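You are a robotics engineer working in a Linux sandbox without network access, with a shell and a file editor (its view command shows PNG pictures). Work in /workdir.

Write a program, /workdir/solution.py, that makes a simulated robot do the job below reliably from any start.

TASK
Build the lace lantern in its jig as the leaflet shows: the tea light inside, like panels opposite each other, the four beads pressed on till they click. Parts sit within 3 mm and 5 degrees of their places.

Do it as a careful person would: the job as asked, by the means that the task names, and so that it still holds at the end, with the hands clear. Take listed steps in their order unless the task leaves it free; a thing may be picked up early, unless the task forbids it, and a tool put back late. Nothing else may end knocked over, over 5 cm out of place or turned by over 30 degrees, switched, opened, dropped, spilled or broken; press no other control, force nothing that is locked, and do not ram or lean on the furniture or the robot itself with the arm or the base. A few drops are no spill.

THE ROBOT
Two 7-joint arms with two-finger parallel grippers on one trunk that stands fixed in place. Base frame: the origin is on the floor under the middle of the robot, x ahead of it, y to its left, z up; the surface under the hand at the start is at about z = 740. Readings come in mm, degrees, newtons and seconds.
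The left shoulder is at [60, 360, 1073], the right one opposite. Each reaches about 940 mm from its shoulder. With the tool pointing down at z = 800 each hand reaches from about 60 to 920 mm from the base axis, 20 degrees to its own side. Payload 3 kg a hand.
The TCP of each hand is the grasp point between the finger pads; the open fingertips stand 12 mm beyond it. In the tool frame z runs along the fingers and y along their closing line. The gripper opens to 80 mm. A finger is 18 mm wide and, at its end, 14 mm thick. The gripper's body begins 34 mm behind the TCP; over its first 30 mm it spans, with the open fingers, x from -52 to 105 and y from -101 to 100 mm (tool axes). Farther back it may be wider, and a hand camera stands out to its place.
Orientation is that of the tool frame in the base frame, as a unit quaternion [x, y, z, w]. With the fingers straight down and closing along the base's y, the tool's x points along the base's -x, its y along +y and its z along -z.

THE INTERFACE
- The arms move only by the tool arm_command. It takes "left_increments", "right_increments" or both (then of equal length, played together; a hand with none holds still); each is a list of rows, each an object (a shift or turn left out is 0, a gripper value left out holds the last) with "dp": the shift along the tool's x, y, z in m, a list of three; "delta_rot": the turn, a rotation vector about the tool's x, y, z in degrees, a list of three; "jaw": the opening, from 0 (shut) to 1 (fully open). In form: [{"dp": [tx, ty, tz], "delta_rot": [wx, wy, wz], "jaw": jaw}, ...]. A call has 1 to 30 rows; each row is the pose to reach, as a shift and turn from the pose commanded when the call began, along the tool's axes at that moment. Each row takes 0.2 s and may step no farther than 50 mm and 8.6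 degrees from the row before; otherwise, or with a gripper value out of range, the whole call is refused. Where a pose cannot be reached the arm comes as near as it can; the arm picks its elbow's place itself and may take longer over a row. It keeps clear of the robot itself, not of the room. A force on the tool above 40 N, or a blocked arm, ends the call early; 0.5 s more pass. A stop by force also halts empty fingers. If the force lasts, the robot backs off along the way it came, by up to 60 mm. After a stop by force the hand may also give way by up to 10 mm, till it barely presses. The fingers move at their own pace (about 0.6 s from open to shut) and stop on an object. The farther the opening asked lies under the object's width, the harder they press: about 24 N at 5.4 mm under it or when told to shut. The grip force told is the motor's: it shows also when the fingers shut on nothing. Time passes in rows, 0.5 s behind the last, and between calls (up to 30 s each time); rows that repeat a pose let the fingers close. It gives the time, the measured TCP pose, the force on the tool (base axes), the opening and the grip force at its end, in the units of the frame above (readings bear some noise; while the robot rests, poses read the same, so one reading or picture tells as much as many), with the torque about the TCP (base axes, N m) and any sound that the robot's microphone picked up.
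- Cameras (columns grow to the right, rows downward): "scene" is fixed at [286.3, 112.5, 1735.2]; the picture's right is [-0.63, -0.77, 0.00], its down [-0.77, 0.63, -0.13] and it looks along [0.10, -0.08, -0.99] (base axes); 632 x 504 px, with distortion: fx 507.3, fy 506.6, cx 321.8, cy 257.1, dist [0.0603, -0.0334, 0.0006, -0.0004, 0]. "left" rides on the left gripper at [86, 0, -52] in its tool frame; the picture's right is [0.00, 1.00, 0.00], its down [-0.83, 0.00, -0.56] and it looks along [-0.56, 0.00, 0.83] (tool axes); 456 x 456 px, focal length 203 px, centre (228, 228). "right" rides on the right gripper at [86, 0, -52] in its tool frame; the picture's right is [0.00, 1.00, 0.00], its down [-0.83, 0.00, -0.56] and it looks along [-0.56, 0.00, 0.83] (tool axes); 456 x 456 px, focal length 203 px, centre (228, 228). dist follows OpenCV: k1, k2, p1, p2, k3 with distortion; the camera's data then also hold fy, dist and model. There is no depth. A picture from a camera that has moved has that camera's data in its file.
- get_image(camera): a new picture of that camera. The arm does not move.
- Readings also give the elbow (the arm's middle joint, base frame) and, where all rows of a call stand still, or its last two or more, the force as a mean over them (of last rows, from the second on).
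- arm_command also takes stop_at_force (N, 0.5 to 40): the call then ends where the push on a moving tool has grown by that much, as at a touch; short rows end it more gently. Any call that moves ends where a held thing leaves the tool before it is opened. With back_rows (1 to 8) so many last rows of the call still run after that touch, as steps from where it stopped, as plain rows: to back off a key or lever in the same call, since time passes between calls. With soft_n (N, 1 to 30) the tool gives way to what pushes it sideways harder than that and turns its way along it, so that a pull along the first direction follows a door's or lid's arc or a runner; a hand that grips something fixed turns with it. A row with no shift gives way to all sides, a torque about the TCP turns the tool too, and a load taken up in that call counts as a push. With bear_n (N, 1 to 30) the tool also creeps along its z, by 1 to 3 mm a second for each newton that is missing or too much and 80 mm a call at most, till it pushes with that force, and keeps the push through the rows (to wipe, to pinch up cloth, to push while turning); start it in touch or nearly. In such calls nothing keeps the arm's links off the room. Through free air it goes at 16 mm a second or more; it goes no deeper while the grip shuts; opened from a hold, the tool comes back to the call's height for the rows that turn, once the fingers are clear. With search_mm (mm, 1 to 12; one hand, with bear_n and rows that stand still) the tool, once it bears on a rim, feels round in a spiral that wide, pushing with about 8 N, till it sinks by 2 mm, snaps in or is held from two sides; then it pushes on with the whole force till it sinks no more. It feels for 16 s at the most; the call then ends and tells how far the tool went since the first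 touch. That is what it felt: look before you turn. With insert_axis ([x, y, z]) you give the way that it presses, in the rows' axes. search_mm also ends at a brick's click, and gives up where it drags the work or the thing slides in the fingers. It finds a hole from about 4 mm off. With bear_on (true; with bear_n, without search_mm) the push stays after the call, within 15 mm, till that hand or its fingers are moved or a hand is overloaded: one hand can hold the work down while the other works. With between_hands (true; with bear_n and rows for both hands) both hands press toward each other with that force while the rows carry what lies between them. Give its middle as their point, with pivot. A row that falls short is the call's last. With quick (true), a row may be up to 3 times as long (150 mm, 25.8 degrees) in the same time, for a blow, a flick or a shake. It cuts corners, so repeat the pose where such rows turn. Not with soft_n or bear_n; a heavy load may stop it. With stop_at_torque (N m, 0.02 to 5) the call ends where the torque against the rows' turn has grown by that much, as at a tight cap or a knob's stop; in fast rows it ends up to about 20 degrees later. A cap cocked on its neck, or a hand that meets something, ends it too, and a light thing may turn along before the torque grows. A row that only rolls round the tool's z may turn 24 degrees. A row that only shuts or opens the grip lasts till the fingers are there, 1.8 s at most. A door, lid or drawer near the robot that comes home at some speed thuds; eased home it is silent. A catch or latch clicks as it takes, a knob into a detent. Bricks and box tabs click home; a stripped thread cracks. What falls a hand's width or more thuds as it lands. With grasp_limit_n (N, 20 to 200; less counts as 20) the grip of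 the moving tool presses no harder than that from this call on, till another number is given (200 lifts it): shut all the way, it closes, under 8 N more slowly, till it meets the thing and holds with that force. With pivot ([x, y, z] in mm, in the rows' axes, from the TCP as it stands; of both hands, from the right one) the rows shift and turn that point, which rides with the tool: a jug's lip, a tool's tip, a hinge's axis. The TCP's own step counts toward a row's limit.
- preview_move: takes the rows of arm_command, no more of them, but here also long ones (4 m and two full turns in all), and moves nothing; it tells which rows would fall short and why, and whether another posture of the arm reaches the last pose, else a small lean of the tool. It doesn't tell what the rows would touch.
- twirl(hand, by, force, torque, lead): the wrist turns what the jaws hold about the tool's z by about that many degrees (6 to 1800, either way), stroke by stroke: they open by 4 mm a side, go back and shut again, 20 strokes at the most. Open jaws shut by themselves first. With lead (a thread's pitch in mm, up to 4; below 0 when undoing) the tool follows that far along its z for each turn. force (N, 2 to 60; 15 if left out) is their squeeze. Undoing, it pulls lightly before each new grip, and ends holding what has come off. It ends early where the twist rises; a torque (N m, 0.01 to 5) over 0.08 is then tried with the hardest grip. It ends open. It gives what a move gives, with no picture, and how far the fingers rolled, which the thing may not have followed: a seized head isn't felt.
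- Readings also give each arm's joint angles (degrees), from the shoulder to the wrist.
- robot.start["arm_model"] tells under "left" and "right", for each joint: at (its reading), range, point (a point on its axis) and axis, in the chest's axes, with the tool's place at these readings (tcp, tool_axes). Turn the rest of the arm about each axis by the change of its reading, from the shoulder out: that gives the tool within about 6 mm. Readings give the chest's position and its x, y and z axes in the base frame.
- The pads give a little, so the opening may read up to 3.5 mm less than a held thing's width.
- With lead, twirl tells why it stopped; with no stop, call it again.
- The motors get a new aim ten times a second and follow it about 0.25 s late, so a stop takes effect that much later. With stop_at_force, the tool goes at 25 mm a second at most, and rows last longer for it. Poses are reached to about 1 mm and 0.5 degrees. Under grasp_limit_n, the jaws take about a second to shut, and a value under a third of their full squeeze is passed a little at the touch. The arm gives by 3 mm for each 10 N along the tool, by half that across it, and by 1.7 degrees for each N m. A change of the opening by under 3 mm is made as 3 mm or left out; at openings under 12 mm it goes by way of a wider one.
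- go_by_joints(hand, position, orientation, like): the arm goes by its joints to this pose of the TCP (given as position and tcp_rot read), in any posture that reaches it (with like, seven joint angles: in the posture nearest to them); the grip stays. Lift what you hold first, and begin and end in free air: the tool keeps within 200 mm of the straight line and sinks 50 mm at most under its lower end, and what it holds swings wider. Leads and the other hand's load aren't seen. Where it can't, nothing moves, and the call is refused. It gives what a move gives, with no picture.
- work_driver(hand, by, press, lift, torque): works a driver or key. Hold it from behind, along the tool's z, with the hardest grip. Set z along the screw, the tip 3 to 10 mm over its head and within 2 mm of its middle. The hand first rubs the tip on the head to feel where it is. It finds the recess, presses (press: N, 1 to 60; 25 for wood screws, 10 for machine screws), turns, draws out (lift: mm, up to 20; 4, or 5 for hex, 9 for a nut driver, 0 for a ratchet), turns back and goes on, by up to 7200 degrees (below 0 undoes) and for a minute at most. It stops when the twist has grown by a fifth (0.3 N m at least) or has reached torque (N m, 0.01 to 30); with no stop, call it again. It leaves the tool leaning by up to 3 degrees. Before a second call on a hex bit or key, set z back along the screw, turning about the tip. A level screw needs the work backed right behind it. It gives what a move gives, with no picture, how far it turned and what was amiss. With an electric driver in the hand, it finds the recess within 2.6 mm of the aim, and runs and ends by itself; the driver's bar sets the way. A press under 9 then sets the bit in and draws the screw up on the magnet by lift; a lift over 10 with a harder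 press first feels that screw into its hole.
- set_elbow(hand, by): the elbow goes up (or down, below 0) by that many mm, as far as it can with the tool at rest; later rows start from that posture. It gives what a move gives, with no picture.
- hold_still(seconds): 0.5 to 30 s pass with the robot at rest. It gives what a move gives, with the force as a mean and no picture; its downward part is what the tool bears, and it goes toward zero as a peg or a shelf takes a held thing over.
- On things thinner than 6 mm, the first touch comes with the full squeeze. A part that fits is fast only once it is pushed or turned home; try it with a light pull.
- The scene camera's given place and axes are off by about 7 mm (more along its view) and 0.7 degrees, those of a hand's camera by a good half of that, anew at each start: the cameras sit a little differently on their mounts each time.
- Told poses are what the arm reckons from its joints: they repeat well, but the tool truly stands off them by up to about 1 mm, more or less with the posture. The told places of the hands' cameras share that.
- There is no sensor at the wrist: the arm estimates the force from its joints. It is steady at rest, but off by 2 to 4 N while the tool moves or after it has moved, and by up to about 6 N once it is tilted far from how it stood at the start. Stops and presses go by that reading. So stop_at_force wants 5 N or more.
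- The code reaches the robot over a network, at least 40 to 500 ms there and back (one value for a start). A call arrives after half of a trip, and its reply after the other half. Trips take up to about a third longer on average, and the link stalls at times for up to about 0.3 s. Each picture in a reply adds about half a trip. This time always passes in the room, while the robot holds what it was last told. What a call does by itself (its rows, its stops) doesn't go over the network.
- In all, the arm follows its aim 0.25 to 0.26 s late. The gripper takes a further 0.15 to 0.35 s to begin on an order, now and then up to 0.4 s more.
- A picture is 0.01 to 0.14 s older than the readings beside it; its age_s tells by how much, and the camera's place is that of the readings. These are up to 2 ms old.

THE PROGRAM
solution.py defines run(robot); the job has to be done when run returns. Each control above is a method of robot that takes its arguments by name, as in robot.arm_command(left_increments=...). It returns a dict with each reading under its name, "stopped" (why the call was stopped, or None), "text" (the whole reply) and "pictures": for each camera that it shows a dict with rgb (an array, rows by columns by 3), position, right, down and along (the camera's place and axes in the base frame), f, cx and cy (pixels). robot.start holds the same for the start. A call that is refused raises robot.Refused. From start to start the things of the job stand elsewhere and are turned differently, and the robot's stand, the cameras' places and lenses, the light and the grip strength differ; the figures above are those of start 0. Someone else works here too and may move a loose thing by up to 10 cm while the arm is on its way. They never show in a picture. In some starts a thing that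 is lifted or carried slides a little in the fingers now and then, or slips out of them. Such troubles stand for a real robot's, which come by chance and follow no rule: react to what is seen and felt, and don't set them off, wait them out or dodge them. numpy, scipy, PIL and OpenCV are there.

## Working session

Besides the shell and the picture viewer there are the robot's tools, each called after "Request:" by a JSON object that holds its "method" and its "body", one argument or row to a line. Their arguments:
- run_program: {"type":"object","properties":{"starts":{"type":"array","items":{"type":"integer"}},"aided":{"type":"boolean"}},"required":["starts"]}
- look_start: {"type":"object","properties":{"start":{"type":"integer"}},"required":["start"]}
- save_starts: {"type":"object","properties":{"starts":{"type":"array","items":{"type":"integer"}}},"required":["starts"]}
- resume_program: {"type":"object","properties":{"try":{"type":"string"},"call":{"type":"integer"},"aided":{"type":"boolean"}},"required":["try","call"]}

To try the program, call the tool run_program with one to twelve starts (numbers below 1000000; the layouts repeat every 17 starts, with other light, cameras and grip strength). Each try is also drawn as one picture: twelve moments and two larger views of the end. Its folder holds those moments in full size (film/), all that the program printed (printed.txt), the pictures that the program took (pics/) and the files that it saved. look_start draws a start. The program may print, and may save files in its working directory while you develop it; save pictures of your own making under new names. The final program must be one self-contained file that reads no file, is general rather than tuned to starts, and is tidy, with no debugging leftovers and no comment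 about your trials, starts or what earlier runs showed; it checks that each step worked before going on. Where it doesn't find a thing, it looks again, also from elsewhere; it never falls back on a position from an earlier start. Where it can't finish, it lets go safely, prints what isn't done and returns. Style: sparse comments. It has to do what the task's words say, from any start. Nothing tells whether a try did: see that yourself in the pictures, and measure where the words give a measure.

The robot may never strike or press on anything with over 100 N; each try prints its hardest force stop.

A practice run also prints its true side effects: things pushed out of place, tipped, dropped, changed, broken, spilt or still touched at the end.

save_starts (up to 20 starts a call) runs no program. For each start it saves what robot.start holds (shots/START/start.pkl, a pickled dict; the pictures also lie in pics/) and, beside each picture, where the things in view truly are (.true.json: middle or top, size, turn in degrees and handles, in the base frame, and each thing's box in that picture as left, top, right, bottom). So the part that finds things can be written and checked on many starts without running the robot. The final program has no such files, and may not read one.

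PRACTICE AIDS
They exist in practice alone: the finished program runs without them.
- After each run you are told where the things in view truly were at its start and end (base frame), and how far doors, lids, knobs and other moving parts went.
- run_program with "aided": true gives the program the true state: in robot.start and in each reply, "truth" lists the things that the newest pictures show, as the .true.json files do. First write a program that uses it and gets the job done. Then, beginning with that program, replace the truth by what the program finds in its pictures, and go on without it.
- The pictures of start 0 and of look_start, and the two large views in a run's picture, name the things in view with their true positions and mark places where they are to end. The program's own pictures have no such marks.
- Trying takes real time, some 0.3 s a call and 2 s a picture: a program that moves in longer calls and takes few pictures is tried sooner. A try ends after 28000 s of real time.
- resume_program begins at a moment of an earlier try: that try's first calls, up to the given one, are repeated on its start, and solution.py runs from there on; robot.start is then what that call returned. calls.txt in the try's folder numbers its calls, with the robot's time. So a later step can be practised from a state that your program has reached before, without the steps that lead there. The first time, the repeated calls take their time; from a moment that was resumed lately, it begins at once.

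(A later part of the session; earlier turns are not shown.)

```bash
        keep('hover', self, views, part=part, pose=pose)  #dbg
        if score < 0.4 * min(part.score, 0.6) or any(other > score + 0.15 and misfit(part.shape, there, pose)[1] > 4 for other, there in nearby):
            table.forget(part)
            raise Setback('it is no longer where it was')
        shift = placed(pose, part.shape.middle) - part.middle
        pose = at(*np.clip(shift[:2], -4, 4)) @ part.pose if part.shape.round or pose[2, 2] < 0.99 else pose
        grasp, part.pose = pose @ inv(part.pose) @ plan.grasp, pose
        arm.go(at(z=40) @ grasp)
        if arm.play(arm.path(grasp, step=6), stop_at_force=8) and arm.pose[2, 3] > grasp[2, 3] + 2:
            table.forget(part)
            raise Setback('the hand met something on the way down')
        arm.settle(np.zeros(3), grasp[:3, 3], 1.0, 1.0)
        arm.set_jaw(0)
        log('grip', arm.opening, untwist(inv(grasp) @ arm.pose))  #dbg
        if not max(kind.width - 4, 0.5) < arm.opening < kind.width + 2.5 + plan.opening - kind.opening - 7 * (plan.opening >= kind.opening + 7):
            arm.set_jaw(plan.opening)
            table.forget(part)
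            raise Setback('the fingers did not get it')
        arm.grip = inv(arm.pose) @ pose
        arm.grip[1, 3] = (inv(grasp) @ pose)[1, 3]
        arm.load, arm.origin = part, pose

    def carry(self, arm, pose):
        """Takes the held part to a pose."""
        arm.go(at(z=16) @ arm.pose, step=8)
        arm.go(*self.route(arm, pose @ inv(arm.grip), arm.opening), step=35)

    def release(self, arm, opening):
        arm.load.pose = arm.pose @ arm.grip
        arm.set_jaw(opening)
        arm.go(at(z=45) @ arm.pose, step=15)

    # Setting it in

    def measure(self, arm):
        part, tool = arm.load, arm.pose
        part.pose = tool @ arm.grip
        views = self.lantern_views()
        part.pose = self.table.held_pose(part, tool, views)
        keep('measure', self, views, part=part, pose=part.pose, tool=tool, grip=arm.grip)  #dbg
        arm.grip = inv(tool) @ part.pose
        return views

    def start_panel(self, arm, goal, side):
        """One lower corner into its groove, then the other, so that the panel's length need not fit at once."""
        def tool(x, z, tilt):
            return goal @ at(side * (37.5 + x), 0, POST_TOP + z, 0, side * tilt) @ at(-side * 37.5) @ inv(arm.grip)
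        start, corner = tool(-1.2, 2.5, 3.5), placed(arm.grip, [side * 15, 0, 0])
        arm.go(at(z=2) @ start, start)
        arm.settle(corner, placed(start, corner), 0.4, 1.0)
        stops = [tool(-1.2, -2, 3.5), tool(1, -2.5, 3.5), tool(1, -8, 3.5), tool(0, -14, 0)]
        log('corners', *[untwist(inv(goal) @ arm.pose @ arm.grip @ at(s * 37.5))[:3] for s in (side, -side)])  #dbg
        return not arm.play(arm.path(*stops, step=1.6, turn=0.9), stop_at_force=5)

    def insert(self, arm, goal, attempt):
        """Lowers the held part into its seat; tells whether it went all the way."""
        name, depth = arm.load.name, KINDS[arm.load.name].depth

        def height():
            return (arm.pose @ arm.grip)[2, 3] - goal[2, 3]
        arm.snapped = False
        if 'panel' in name:
            if not self.start_panel(arm, goal, np.sign(goal[:3, 0] @ arm.pose[:3, 0]) * (-1) ** attempt):
                return False
            arm.lower(height() - 5, 10, 4)
            arm.lower(min(height(), 8) + 4, 7)
        else:
            arm.go(at(z=depth + 3) @ goal @ inv(arm.grip))
            arm.settle(arm.grip[:3, 3], goal[:3, 3] + (depth + 3) * UP, 0.4, 1.0)
            arm.lower(height() + 5, 6)
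        log('height', height())  #dbg
        if name == 'post' and height() > 6:
            arm.play([arm.pose] * 3, bear_n=6, search_mm=3, insert_axis=list(-arm.pose[2, :3]))
            log('searched', height(), untwist(inv(goal) @ arm.pose @ arm.grip))  #dbg
        if name == 'bead':
            for force in (20, 30):
                if height() < 5 and not arm.snapped:
                    arm.lower(0.4 * force + 2, force)
                    log('pressed', height(), arm.snapped)  #dbg
            return height() < 3
        return height() < min(depth / 2, 4)

    def set_in(self, plan, seat):
        """Carries the held part over its seat, measures it there and sets it in."""
        arm, part, kind = plan.arm, plan.part, KINDS[plan.part.name]
        self.carry(arm, at(z=kind.depth + 32) @ seat)
        self.watch(arm, seat @ inv(arm.grip))
        for attempt in range(6):
            self.measure(arm)
            seat = misfit(part.shape, part.pose, seat)[0]
            arm.go(at(z=kind.depth + 7) @ seat @ inv(arm.grip))
            goal = self.table.goal(part, seat, self.measure(arm))
            aside = 0.45 * min(attempt, 3) * (attempt > 1) * np.array([np.cos(2.4 * attempt), np.sin(2.4 * attempt)])
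            if self.insert(arm, at(*aside) @ goal, attempt):
                return
            arm.go(at(z=seat[2, 3] + kind.depth + 20 - (arm.pose @ arm.grip)[2, 3]) @ arm.pose, step=10)
        raise Setback('it would not go in')

    def press_bead(self, arm, seat):
        """Pushes a bead that sits on its pin home with the fingertips."""
        tip = tool_pose(seat[:3, 3] + 36 * UP, -40 * arm.side)
        self.make_way(arm, self.route(arm, tip, 80))
        self.travel(arm, at(z=20) @ tip, 0)
        arm.go(tip, step=8)
        for force in (20, 32):
            if not arm.snapped:
                arm.lower(0.4 * force + 5, force)
        arm.go(at(z=45) @ tip, step=15)

    def move_into_the_open(self, part):
        """Puts an awkwardly placed part down where there is room round it."""
        table, kind = self.table, KINDS[part.name]
        obstacles, level = table.obstacles(part), ground(part.middle, table.mat)
        if part.name == 'bead':
            pose, wider = at(*part.middle[:2], part.middle[2] - 8), 5
            rests = [at()]
        else:
            pose, wider = part.pose, 0
            rests = [rest for rest in kind.rests[:0] + kind.falls[:1] + [kind.resting(at())] if abs(rest[2, 2] - pose[2, 2]) < 0.7][:1]
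        spots = grid(np.arange(-150, 80, 20), np.arange(-300, 301, 20), [MAT_Z])
        spots = spots[(ground(1.1 * spots, table.mat) == MAT_Z) & (norm((spots - part.middle)[:, :2], axis=1) > 40)]
        gaps = clearance((twist(np.c_[spots, 0 * spots]) @ column(1, 5, 150))[:, None], table.things(part)[table.things(part)[:, 2, 3] > MAT_Z], 110.0)
        spot = spots[np.argmax(gaps - norm(spots - (-120, 0, 0), axis=1) / 20)]
        targets = [at(*spot, yaw) @ at(*-placed(rest, part.shape.middle)[:2]) @ rest for rest in rests for yaw in ((0,) if wider else (0, 90, 180, 270))]
        plan = self.choose([each for target in targets for each in plans(self.arms, part, pose, target, obstacles, wider)])
        if plan is None:
            table.forget(part)
            raise Setback('the hand cannot get at it')
        target = plan.end @ inv(plan.grasp) @ part.pose
        self.take(plan)
        self.carry(plan.arm, at(z=35) @ target)
        plan.arm.lower(40, 6)
        self.release(plan.arm, plan.opening)
        part.sure = False

    def attempt(self, name, seat):
        """One try at a step; tells whether it is done."""
        table, kind = self.table, KINDS[name]
        if not table.loose(name):
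            self.hunt(name)
        parts = [part for part in table.loose(name) if part.sure] or table.loose(name)[:1]
        if not parts[0].sure:
            self.confirm(parts[0], False)
            return False
        plan = self.choose([plan for part in parts for plan in plans(self.arms, part, part.pose, seat, table.obstacles(part))])
        if plan is None:
            self.move_into_the_open(parts[0])
            return False
        arm, part = plan.arm, plan.part
        seat = misfit(part.shape, plan.end @ inv(plan.grasp) @ part.pose, seat)[0]
        self.take(plan)
        self.set_in(plan, seat)
        self.release(arm, kind.opening)
        part.seat = seat
        if name == 'bead' and not arm.snapped:
            self.press_bead(arm, seat)
        views = self.lantern_views()
        score = table.check(part, views)
        keep('placed', self, views, part=part, pose=part.pose)  #dbg
        if score < 0.1:
            table.forget(part)
            raise Setback('it is not seen in its place')
        return True

    def recover(self):
        """Puts back what is still held, and lifts the hands."""
        for arm in self.arms:
            if arm.load and arm.opening < 0.5:
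                arm.load.pose = arm.pose @ arm.grip
                self.table.forget(arm.load)
                self.table.ghosts.clear()
                arm.load = None
            if arm.load:
                part = arm.load
                self.make_way(arm, self.route(arm, at(z=40) @ arm.origin @ inv(arm.grip), arm.opening))
                self.carry(arm, at(z=40) @ arm.origin)
                arm.lower(43, 6)
                if part.name == 'post' and (arm.pose @ arm.grip - arm.origin)[2, 3] > 6:
                    arm.play([arm.pose] * 3, bear_n=6, search_mm=4, insert_axis=list(-arm.pose[2, :3]))
                self.release(arm, KINDS[part.name].opening)
                part.sure = False
            elif arm.pose[2, 3] < 170:
                arm.go(at(z=50) @ arm.pose, step=15)

    def do_step(self, name, seat):
        log('==', name, seat[:3, 3], self.readings['time_s'])  #dbg
        for _ in range(12):
            try:
                self.recover_if_needed()
                if self.attempt(name, seat):
                    return True
            except (Setback, self.robot.Refused) as setback:
                log('SETBACK', name, setback)  #dbg
                print(name, setback)  #dbg
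                self.upset = True
        return False

    upset = False

    def recover_if_needed(self):
        if self.upset:
            self.recover()
            self.upset = False

    def build(self):
        self.prepare()
        for name, seat in STEPS:
            if not self.do_step(name, seat):
                print('not done:', name)
                break
        for arm in sorted(self.arms, key=lambda arm: -arm.pose[2, 3]):
            self.step_aside(arm)
        log('end', self.readings['time_s'])  #dbg


def run(robot):
    Job(robot).build()
E
python3 - <<'E'
s=open('/workdir/src/d_arm.py').read()
s=s.replace('''

class Slipped(Setback):
    """The held part left the fingers."""
''','')
s=s.replace("        self.holds = False\n\n    @property\n    def told","        self.load = self.grip = self.origin = None\n        self.snapped = False\n\n    @property\n    def told")
s=s.replace("""            if self.holds and (self.opening < 0.5 or 'left the tool' in (stopped or '')):
                self.holds = False
                raise Slipped('it slipped out of the fingers')
""","""            self.snapped |= 'snap' in self.readings['text'].partition('heard:')[2]
            if self.load and (self.opening < 0.5 or 'left the tool' in (stopped or '')):
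                self.dropped = True
                raise Setback('it slipped out of the fingers')
""")
old=s[s.index("    def settle"):]
s=s.replace(old,'''    def settle(self, tip, target, across, along):
        """Brings a point that rides with the tool to its target within these tolerances, arriving from above."""
        for gain in (0.8, 0.6, 0.5, 0.4, 0.4):
            error = target - placed(self.pose, tip)
            if norm(error[:2]) < across and abs(error[2]) < along:
                break
            self.shifts(*[gain * error + lift * UP for lift in (2, 2, 1, 0)])
        log('settle', gain, error)  #dbg

    def set_jaw(self, opening):
        self.load, self.dropped = None, False
        self.play([self.pose], opening)
''')
s=s.replace("        self.snapped = False\n","        self.snapped = self.dropped = False\n")
open('/workdir/src/d_arm.py','w').write(s)
s=open('/workdir/src/f_job.py').read()
s=s.replace("if arm.load and arm.opening < 0.5:","if arm.load and arm.dropped:")
open('/workdir/src/f_job.py','w').write(s)
s=open('/workdir/src/a_geo.py').read()
s=s.replace("import itertools","import collections\nimport itertools")
open('/workdir/src/a_geo.py','w').write(s)
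s=open('/workdir/shim.py').read()
s=s.replace("""parts=[(p.name, p.pose.copy(), p.seat) for p in job.parts], part=job.parts.index(part) if part in job.parts else None,""","""parts=[(p.name, p.pose.copy(), p.score, p.seat) for p in job.table.parts], part=job.table.parts.index(part) if part in job.table.parts else None,""")
s=s.replace("fixtures=list(job.fixtures), floor=list(job.floor)","fixtures=list(job.table.fixtures), mat=job.table.mat")
open('/workdir/shim.py','w').write(s)
s=open('/workdir/dev.py').read()
s=s.replace("""job.parts=[S.Part(*p) for p in e['parts']]; job.base=job.parts[0]; job.fixtures=list(e['fixtures']); job.floor=list(e['floor'])""","""t=job.table=S.Table(); t.parts=[S.Part(*p) for p in e['parts']]; t.base=t.parts[0]; t.fixtures=list(e['fixtures']); t.mat=e['mat']""")
s=s.replace("(job.parts[e['part']] if","(t.parts[e['part']] if").replace("job.things(part),gain","job.table.things(part),gain")
open('/workdir/dev.py','w').write(s)
E
python3 build.py; cat > t10.py <<'E'
from dev import *
from numpy.linalg import inv,norm
S.log=lambda *a: print(*a) if 0 else None
for n in map(int,sys.argv[1:]):
    B,arms,V,parts=setup(n); views=[v for v in V[:14] if v.tag!='cal 240 0 -25']; t=time.time()
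    T=S.Table(); T.survey(views); out=[]
    for p in T.parts[1:]:
        e=min([S.misfit(p.shape,p.pose,Q)[1:] for k,Q in parts if k==p.name]); out.append(f'{p.name[:4]} {p.score:.2f}/{e[0]:.1f}/{e[1]:.0f}')
    print(n,len(out),*out,round(time.time()-t),sep='|')
    A2=[S.Arm(None,{},'left',1),S.Arm(None,{},'right',-1)]
    for a in A2: a.kit=S.at(*B)
    out=[]; t=time.time()
    for name,seat in S.STEPS:
        ps=[pl for p in T.loose(name) for pl in S.plans(A2,p,p.pose,seat,T.obstacles(p))]
        if not ps: out.append(name+' NONE'); p=T.loose(name)[0]; p.pose=p.seat=seat; continue
        pl=min(ps,key=lambda p:p.cost); pl.part.pose=pl.part.seat=seat
        out.append(f'{name[:4]} {pl.arm.name[0]} {pl.cost:.1f} {np.degrees(np.arccos(-pl.grasp[2,2])):.0f}/{np.degrees(np.arccos(-pl.end[2,2])):.0f}')
    print('   ',*out,round(time.time()-t),sep='|',flush=True)
E
export OMP_NUM_THREADS=1 OPENBLAS_NUM_THREADS=1; (python3 t10.py 1 3 5 7 9 11 > o1.txt 2>&1 &); python3 t10.py 2 4 6 8 10 12; sleep 20; cat o1.txt
```

```text
1396 lines
2|15|post 0.50/0.4/0|post 0.48/0.3/0|post 0.46/0.9/3|post 0.42/0.6/1|pink 0.49/0.2/0|pink 0.50/1.0/1|teal 0.53/1.1/1|teal 0.42/0.5/0|roof 0.55/0.7/0|fram 0.76/0.6/1|tea  0.63/0.4/0|bead 0.79/0.3/0|bead 0.67/0.3/0|bead 0.63/0.3/0|bead 0.49/0.4/0|53
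   |tea  l 3.8 0/0|post l 4.9 0/0|post l 4.7 0/0|post l 5.1 0/0|post l 4.9 0/0|pink r 5.1 0/0|pink r 5.2 1/0|teal r 5.1 0/0|teal r 5.3 1/0|fram l 4.2 1/0|bead r 4.6 0/0|bead r 4.7 0/0|bead r 8.0 20/20|bead NONE|roof r 4.8 0/0|25
4|15|post 0.52/0.3/0|post 0.49/0.2/0|post 0.47/0.4/1|post 0.46/0.8/3|pink 0.52/0.9/1|pink 0.46/5.4/1|teal 0.51/0.9/1|teal 0.44/0.2/0|roof 0.48/0.6/1|fram 0.75/0.3/0|tea  0.63/0.4/0|bead 0.79/0.2/0|bead 0.78/0.2/0|bead 0.71/0.3/0|bead 0.65/0.2/0|50
   |tea  l 4.0 0/0|post l 4.3 0/0|post l 4.1 0/0|post l 4.4 0/0|post l 4.3 0/0|pink r 5.6 1/0|pink r 4.6 1/0|teal r 4.6 0/0|teal r 4.7 1/0|fram l 3.6 0/0|bead r 4.0 0/0|bead r 5.4 20/20|bead r 8.9 20/20|bead l 9.9 30/30|roof r 4.7 1/0|20
6|15|post 0.50/0.1/0|post 0.50/0.1/0|post 0.51/0.1/1|post 0.47/0.2/1|pink 0.57/0.9/1|pink 0.26/17.8/1|teal 0.53/1.0/1|teal 0.42/0.2/0|roof 0.55/0.5/1|fram 0.77/0.2/0|tea  0.62/0.4/0|bead 0.78/0.2/0|bead 0.66/0.3/0|bead 0.38/1.5/90|bead 0.29/0.8/0|53
   |tea  l 3.6 0/0|post l 4.6 0/0|post l 4.4 0/0|post l 4.6 0/0|post l 4.6 0/0|pink r 6.0 1/0|pink r 4.9 0/0|teal r 4.8 0/0|teal r 5.0 1/0|fram l 3.9 0/0|bead r 5.1 0/0|bead r 5.4 10/10|bead NONE|bead NONE|roof r 4.6 1/0|16
8|14|post 0.49/0.4/0|post 0.45/0.4/0|post 0.42/0.9/4|post 0.38/0.6/1|pink 0.48/1.3/1|teal 0.48/1.3/1|teal 0.42/0.3/1|roof 0.52/0.4/0|fram 0.74/0.8/0|tea  0.63/0.7/0|bead 0.79/0.5/0|bead 0.73/0.5/0|bead 0.68/0.7/0|bead 0.58/0.5/0|50
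1|15|post 0.50/0.1/0|post 0.48/0.2/0|post 0.48/0.2/1|post 0.47/0.3/2|pink 0.54/0.6/1|pink 0.24/55.0/2|teal 0.52/0.7/1|teal 0.47/0.3/1|roof 0.53/0.5/0|fram 0.78/0.2/0|tea  0.64/0.3/0|bead 0.78/0.2/0|bead 0.45/0.3/0|bead 0.30/1.2/0|bead 0.30/1.7/90|51
   |tea  l 3.6 0/0|post l 4.4 0/0|post l 4.3 0/0|post l 4.5 0/0|post l 4.4 0/0|pink r 4.3 0/0|pink r 4.5 1/0|teal r 4.4 0/0|teal r 4.5 1/0|fram l 3.7 0/0|bead r 4.1 0/0|bead r 4.5 10/10|bead NONE|bead NONE|roof r 4.2 0/0|17
3|15|post 0.48/0.2/0|post 0.48/0.3/0|post 0.45/0.3/1|post 0.45/0.7/3|pink 0.51/0.3/0|pink 0.51/0.7/1|teal 0.54/1.0/1|teal 0.41/0.2/1|roof 0.53/0.4/0|fram 0.78/0.3/0|tea  0.65/0.4/0|bead 0.77/0.2/0|bead 0.71/0.5/0|bead 0.43/0.5/0|bead 0.30/1.0/0|51
   |tea  r 6.5 10/10|post l 4.6 0/0|post l 4.4 0/0|post l 4.7 0/0|post l 4.6 0/0|pink r 4.8 0/0|pink r 4.9 1/0|teal r 4.8 0/0|teal r 5.0 1/0|fram l 3.9 0/0|bead r 4.1 0/0|bead r 3.9 0/0|bead r 5.3 10/10|bead l 5.3 10/10|roof r 4.9 0/0|22
5|15|post 0.48/0.3/0|post 0.46/0.4/0|post 0.42/0.5/1|post 0.43/0.8/4|pink 0.50/0.3/0|pink 0.49/1.0/1|teal 0.53/1.1/1|teal 0.42/0.4/1|roof 0.53/0.3/0|fram 0.76/0.4/0|tea  0.66/0.6/0|bead 0.77/0.3/0|bead 0.70/0.6/0|bead 0.70/0.4/0|bead 0.39/0.2/0|54
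   |tea  r 3.7 0/0|post r 4.3 0/0|post l 4.1 0/0|post l 4.4 0/0|post l 4.4 0/0|pink r 3.9 0/0|pink r 4.0 1/0|teal r 3.9 1/0|teal r 4.1 1/0|fram l 3.6 0/0|bead r 3.5 0/0|bead r 3.8 0/0|bead l 4.9 0/0|bead NONE|roof r 3.8 0/0|24
7|15|post 0.51/0.3/0|post 0.49/0.3/0|post 0.47/0.6/1|post 0.46/0.4/3|pink 0.51/0.1/0|pink 0.52/0.9/1|teal 0.55/0.9/1|teal 0.46/0.1/0|roof 0.52/0.6/0|fram 0.77/0.4/0|tea  0.63/0.5/0|bead 0.72/0.4/0|bead 0.64/0.5/0|bead 0.53/0.4/0|bead 0.44/0.8/0|42
   |tea  l 3.5 0/0|post l 4.2 0/0|post l 4.0 0/0|post l 4.2 0/0|post l 4.2 0/0|pink r 4.1 0/0|pink r 4.2 1/0|teal r 4.1 0/0|teal r 4.2 1/0|fram l 3.4 0/0|bead r 3.8 0/0|bead r 3.8 0/0|bead l 3.9 0/0|bead r 4.2 0/0|roof r 4.2 0/0|20Traceback (most recent call last):
  File "/workdir/t10.py", line 15, in <module>
    if not ps: out.append(name+' NONE'); p=T.loose(name)[0]; p.pose=p.seat=seat; continue
                                           ~~~~~~~~~~~~~^^^
IndexError: list index out of range
```

```bash
cd /workdir; ls; wc -l src/*
```

```text
build.py
built.py
cal0.py
cal11.pkl
dev.py
lib0.py
mont.py
o1.txt
o2.txt
old_collect.py
pics
runs
shim.py
shots
solution.py
src
src_v1
start0
t1.py
t10.py
t2.py
t3.py
t4.py
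t5.py
t6.py
t7.py
t8.py
t9.py
t_cal.py
t_col.py
t_shape.py
v
vl.py
  225 src/a_geo.py
  263 src/b_see.py
   95 src/c_find.py
  111 src/d_arm.py
  231 src/e_kit.py
  435 src/f_job.py
 1360 total
```

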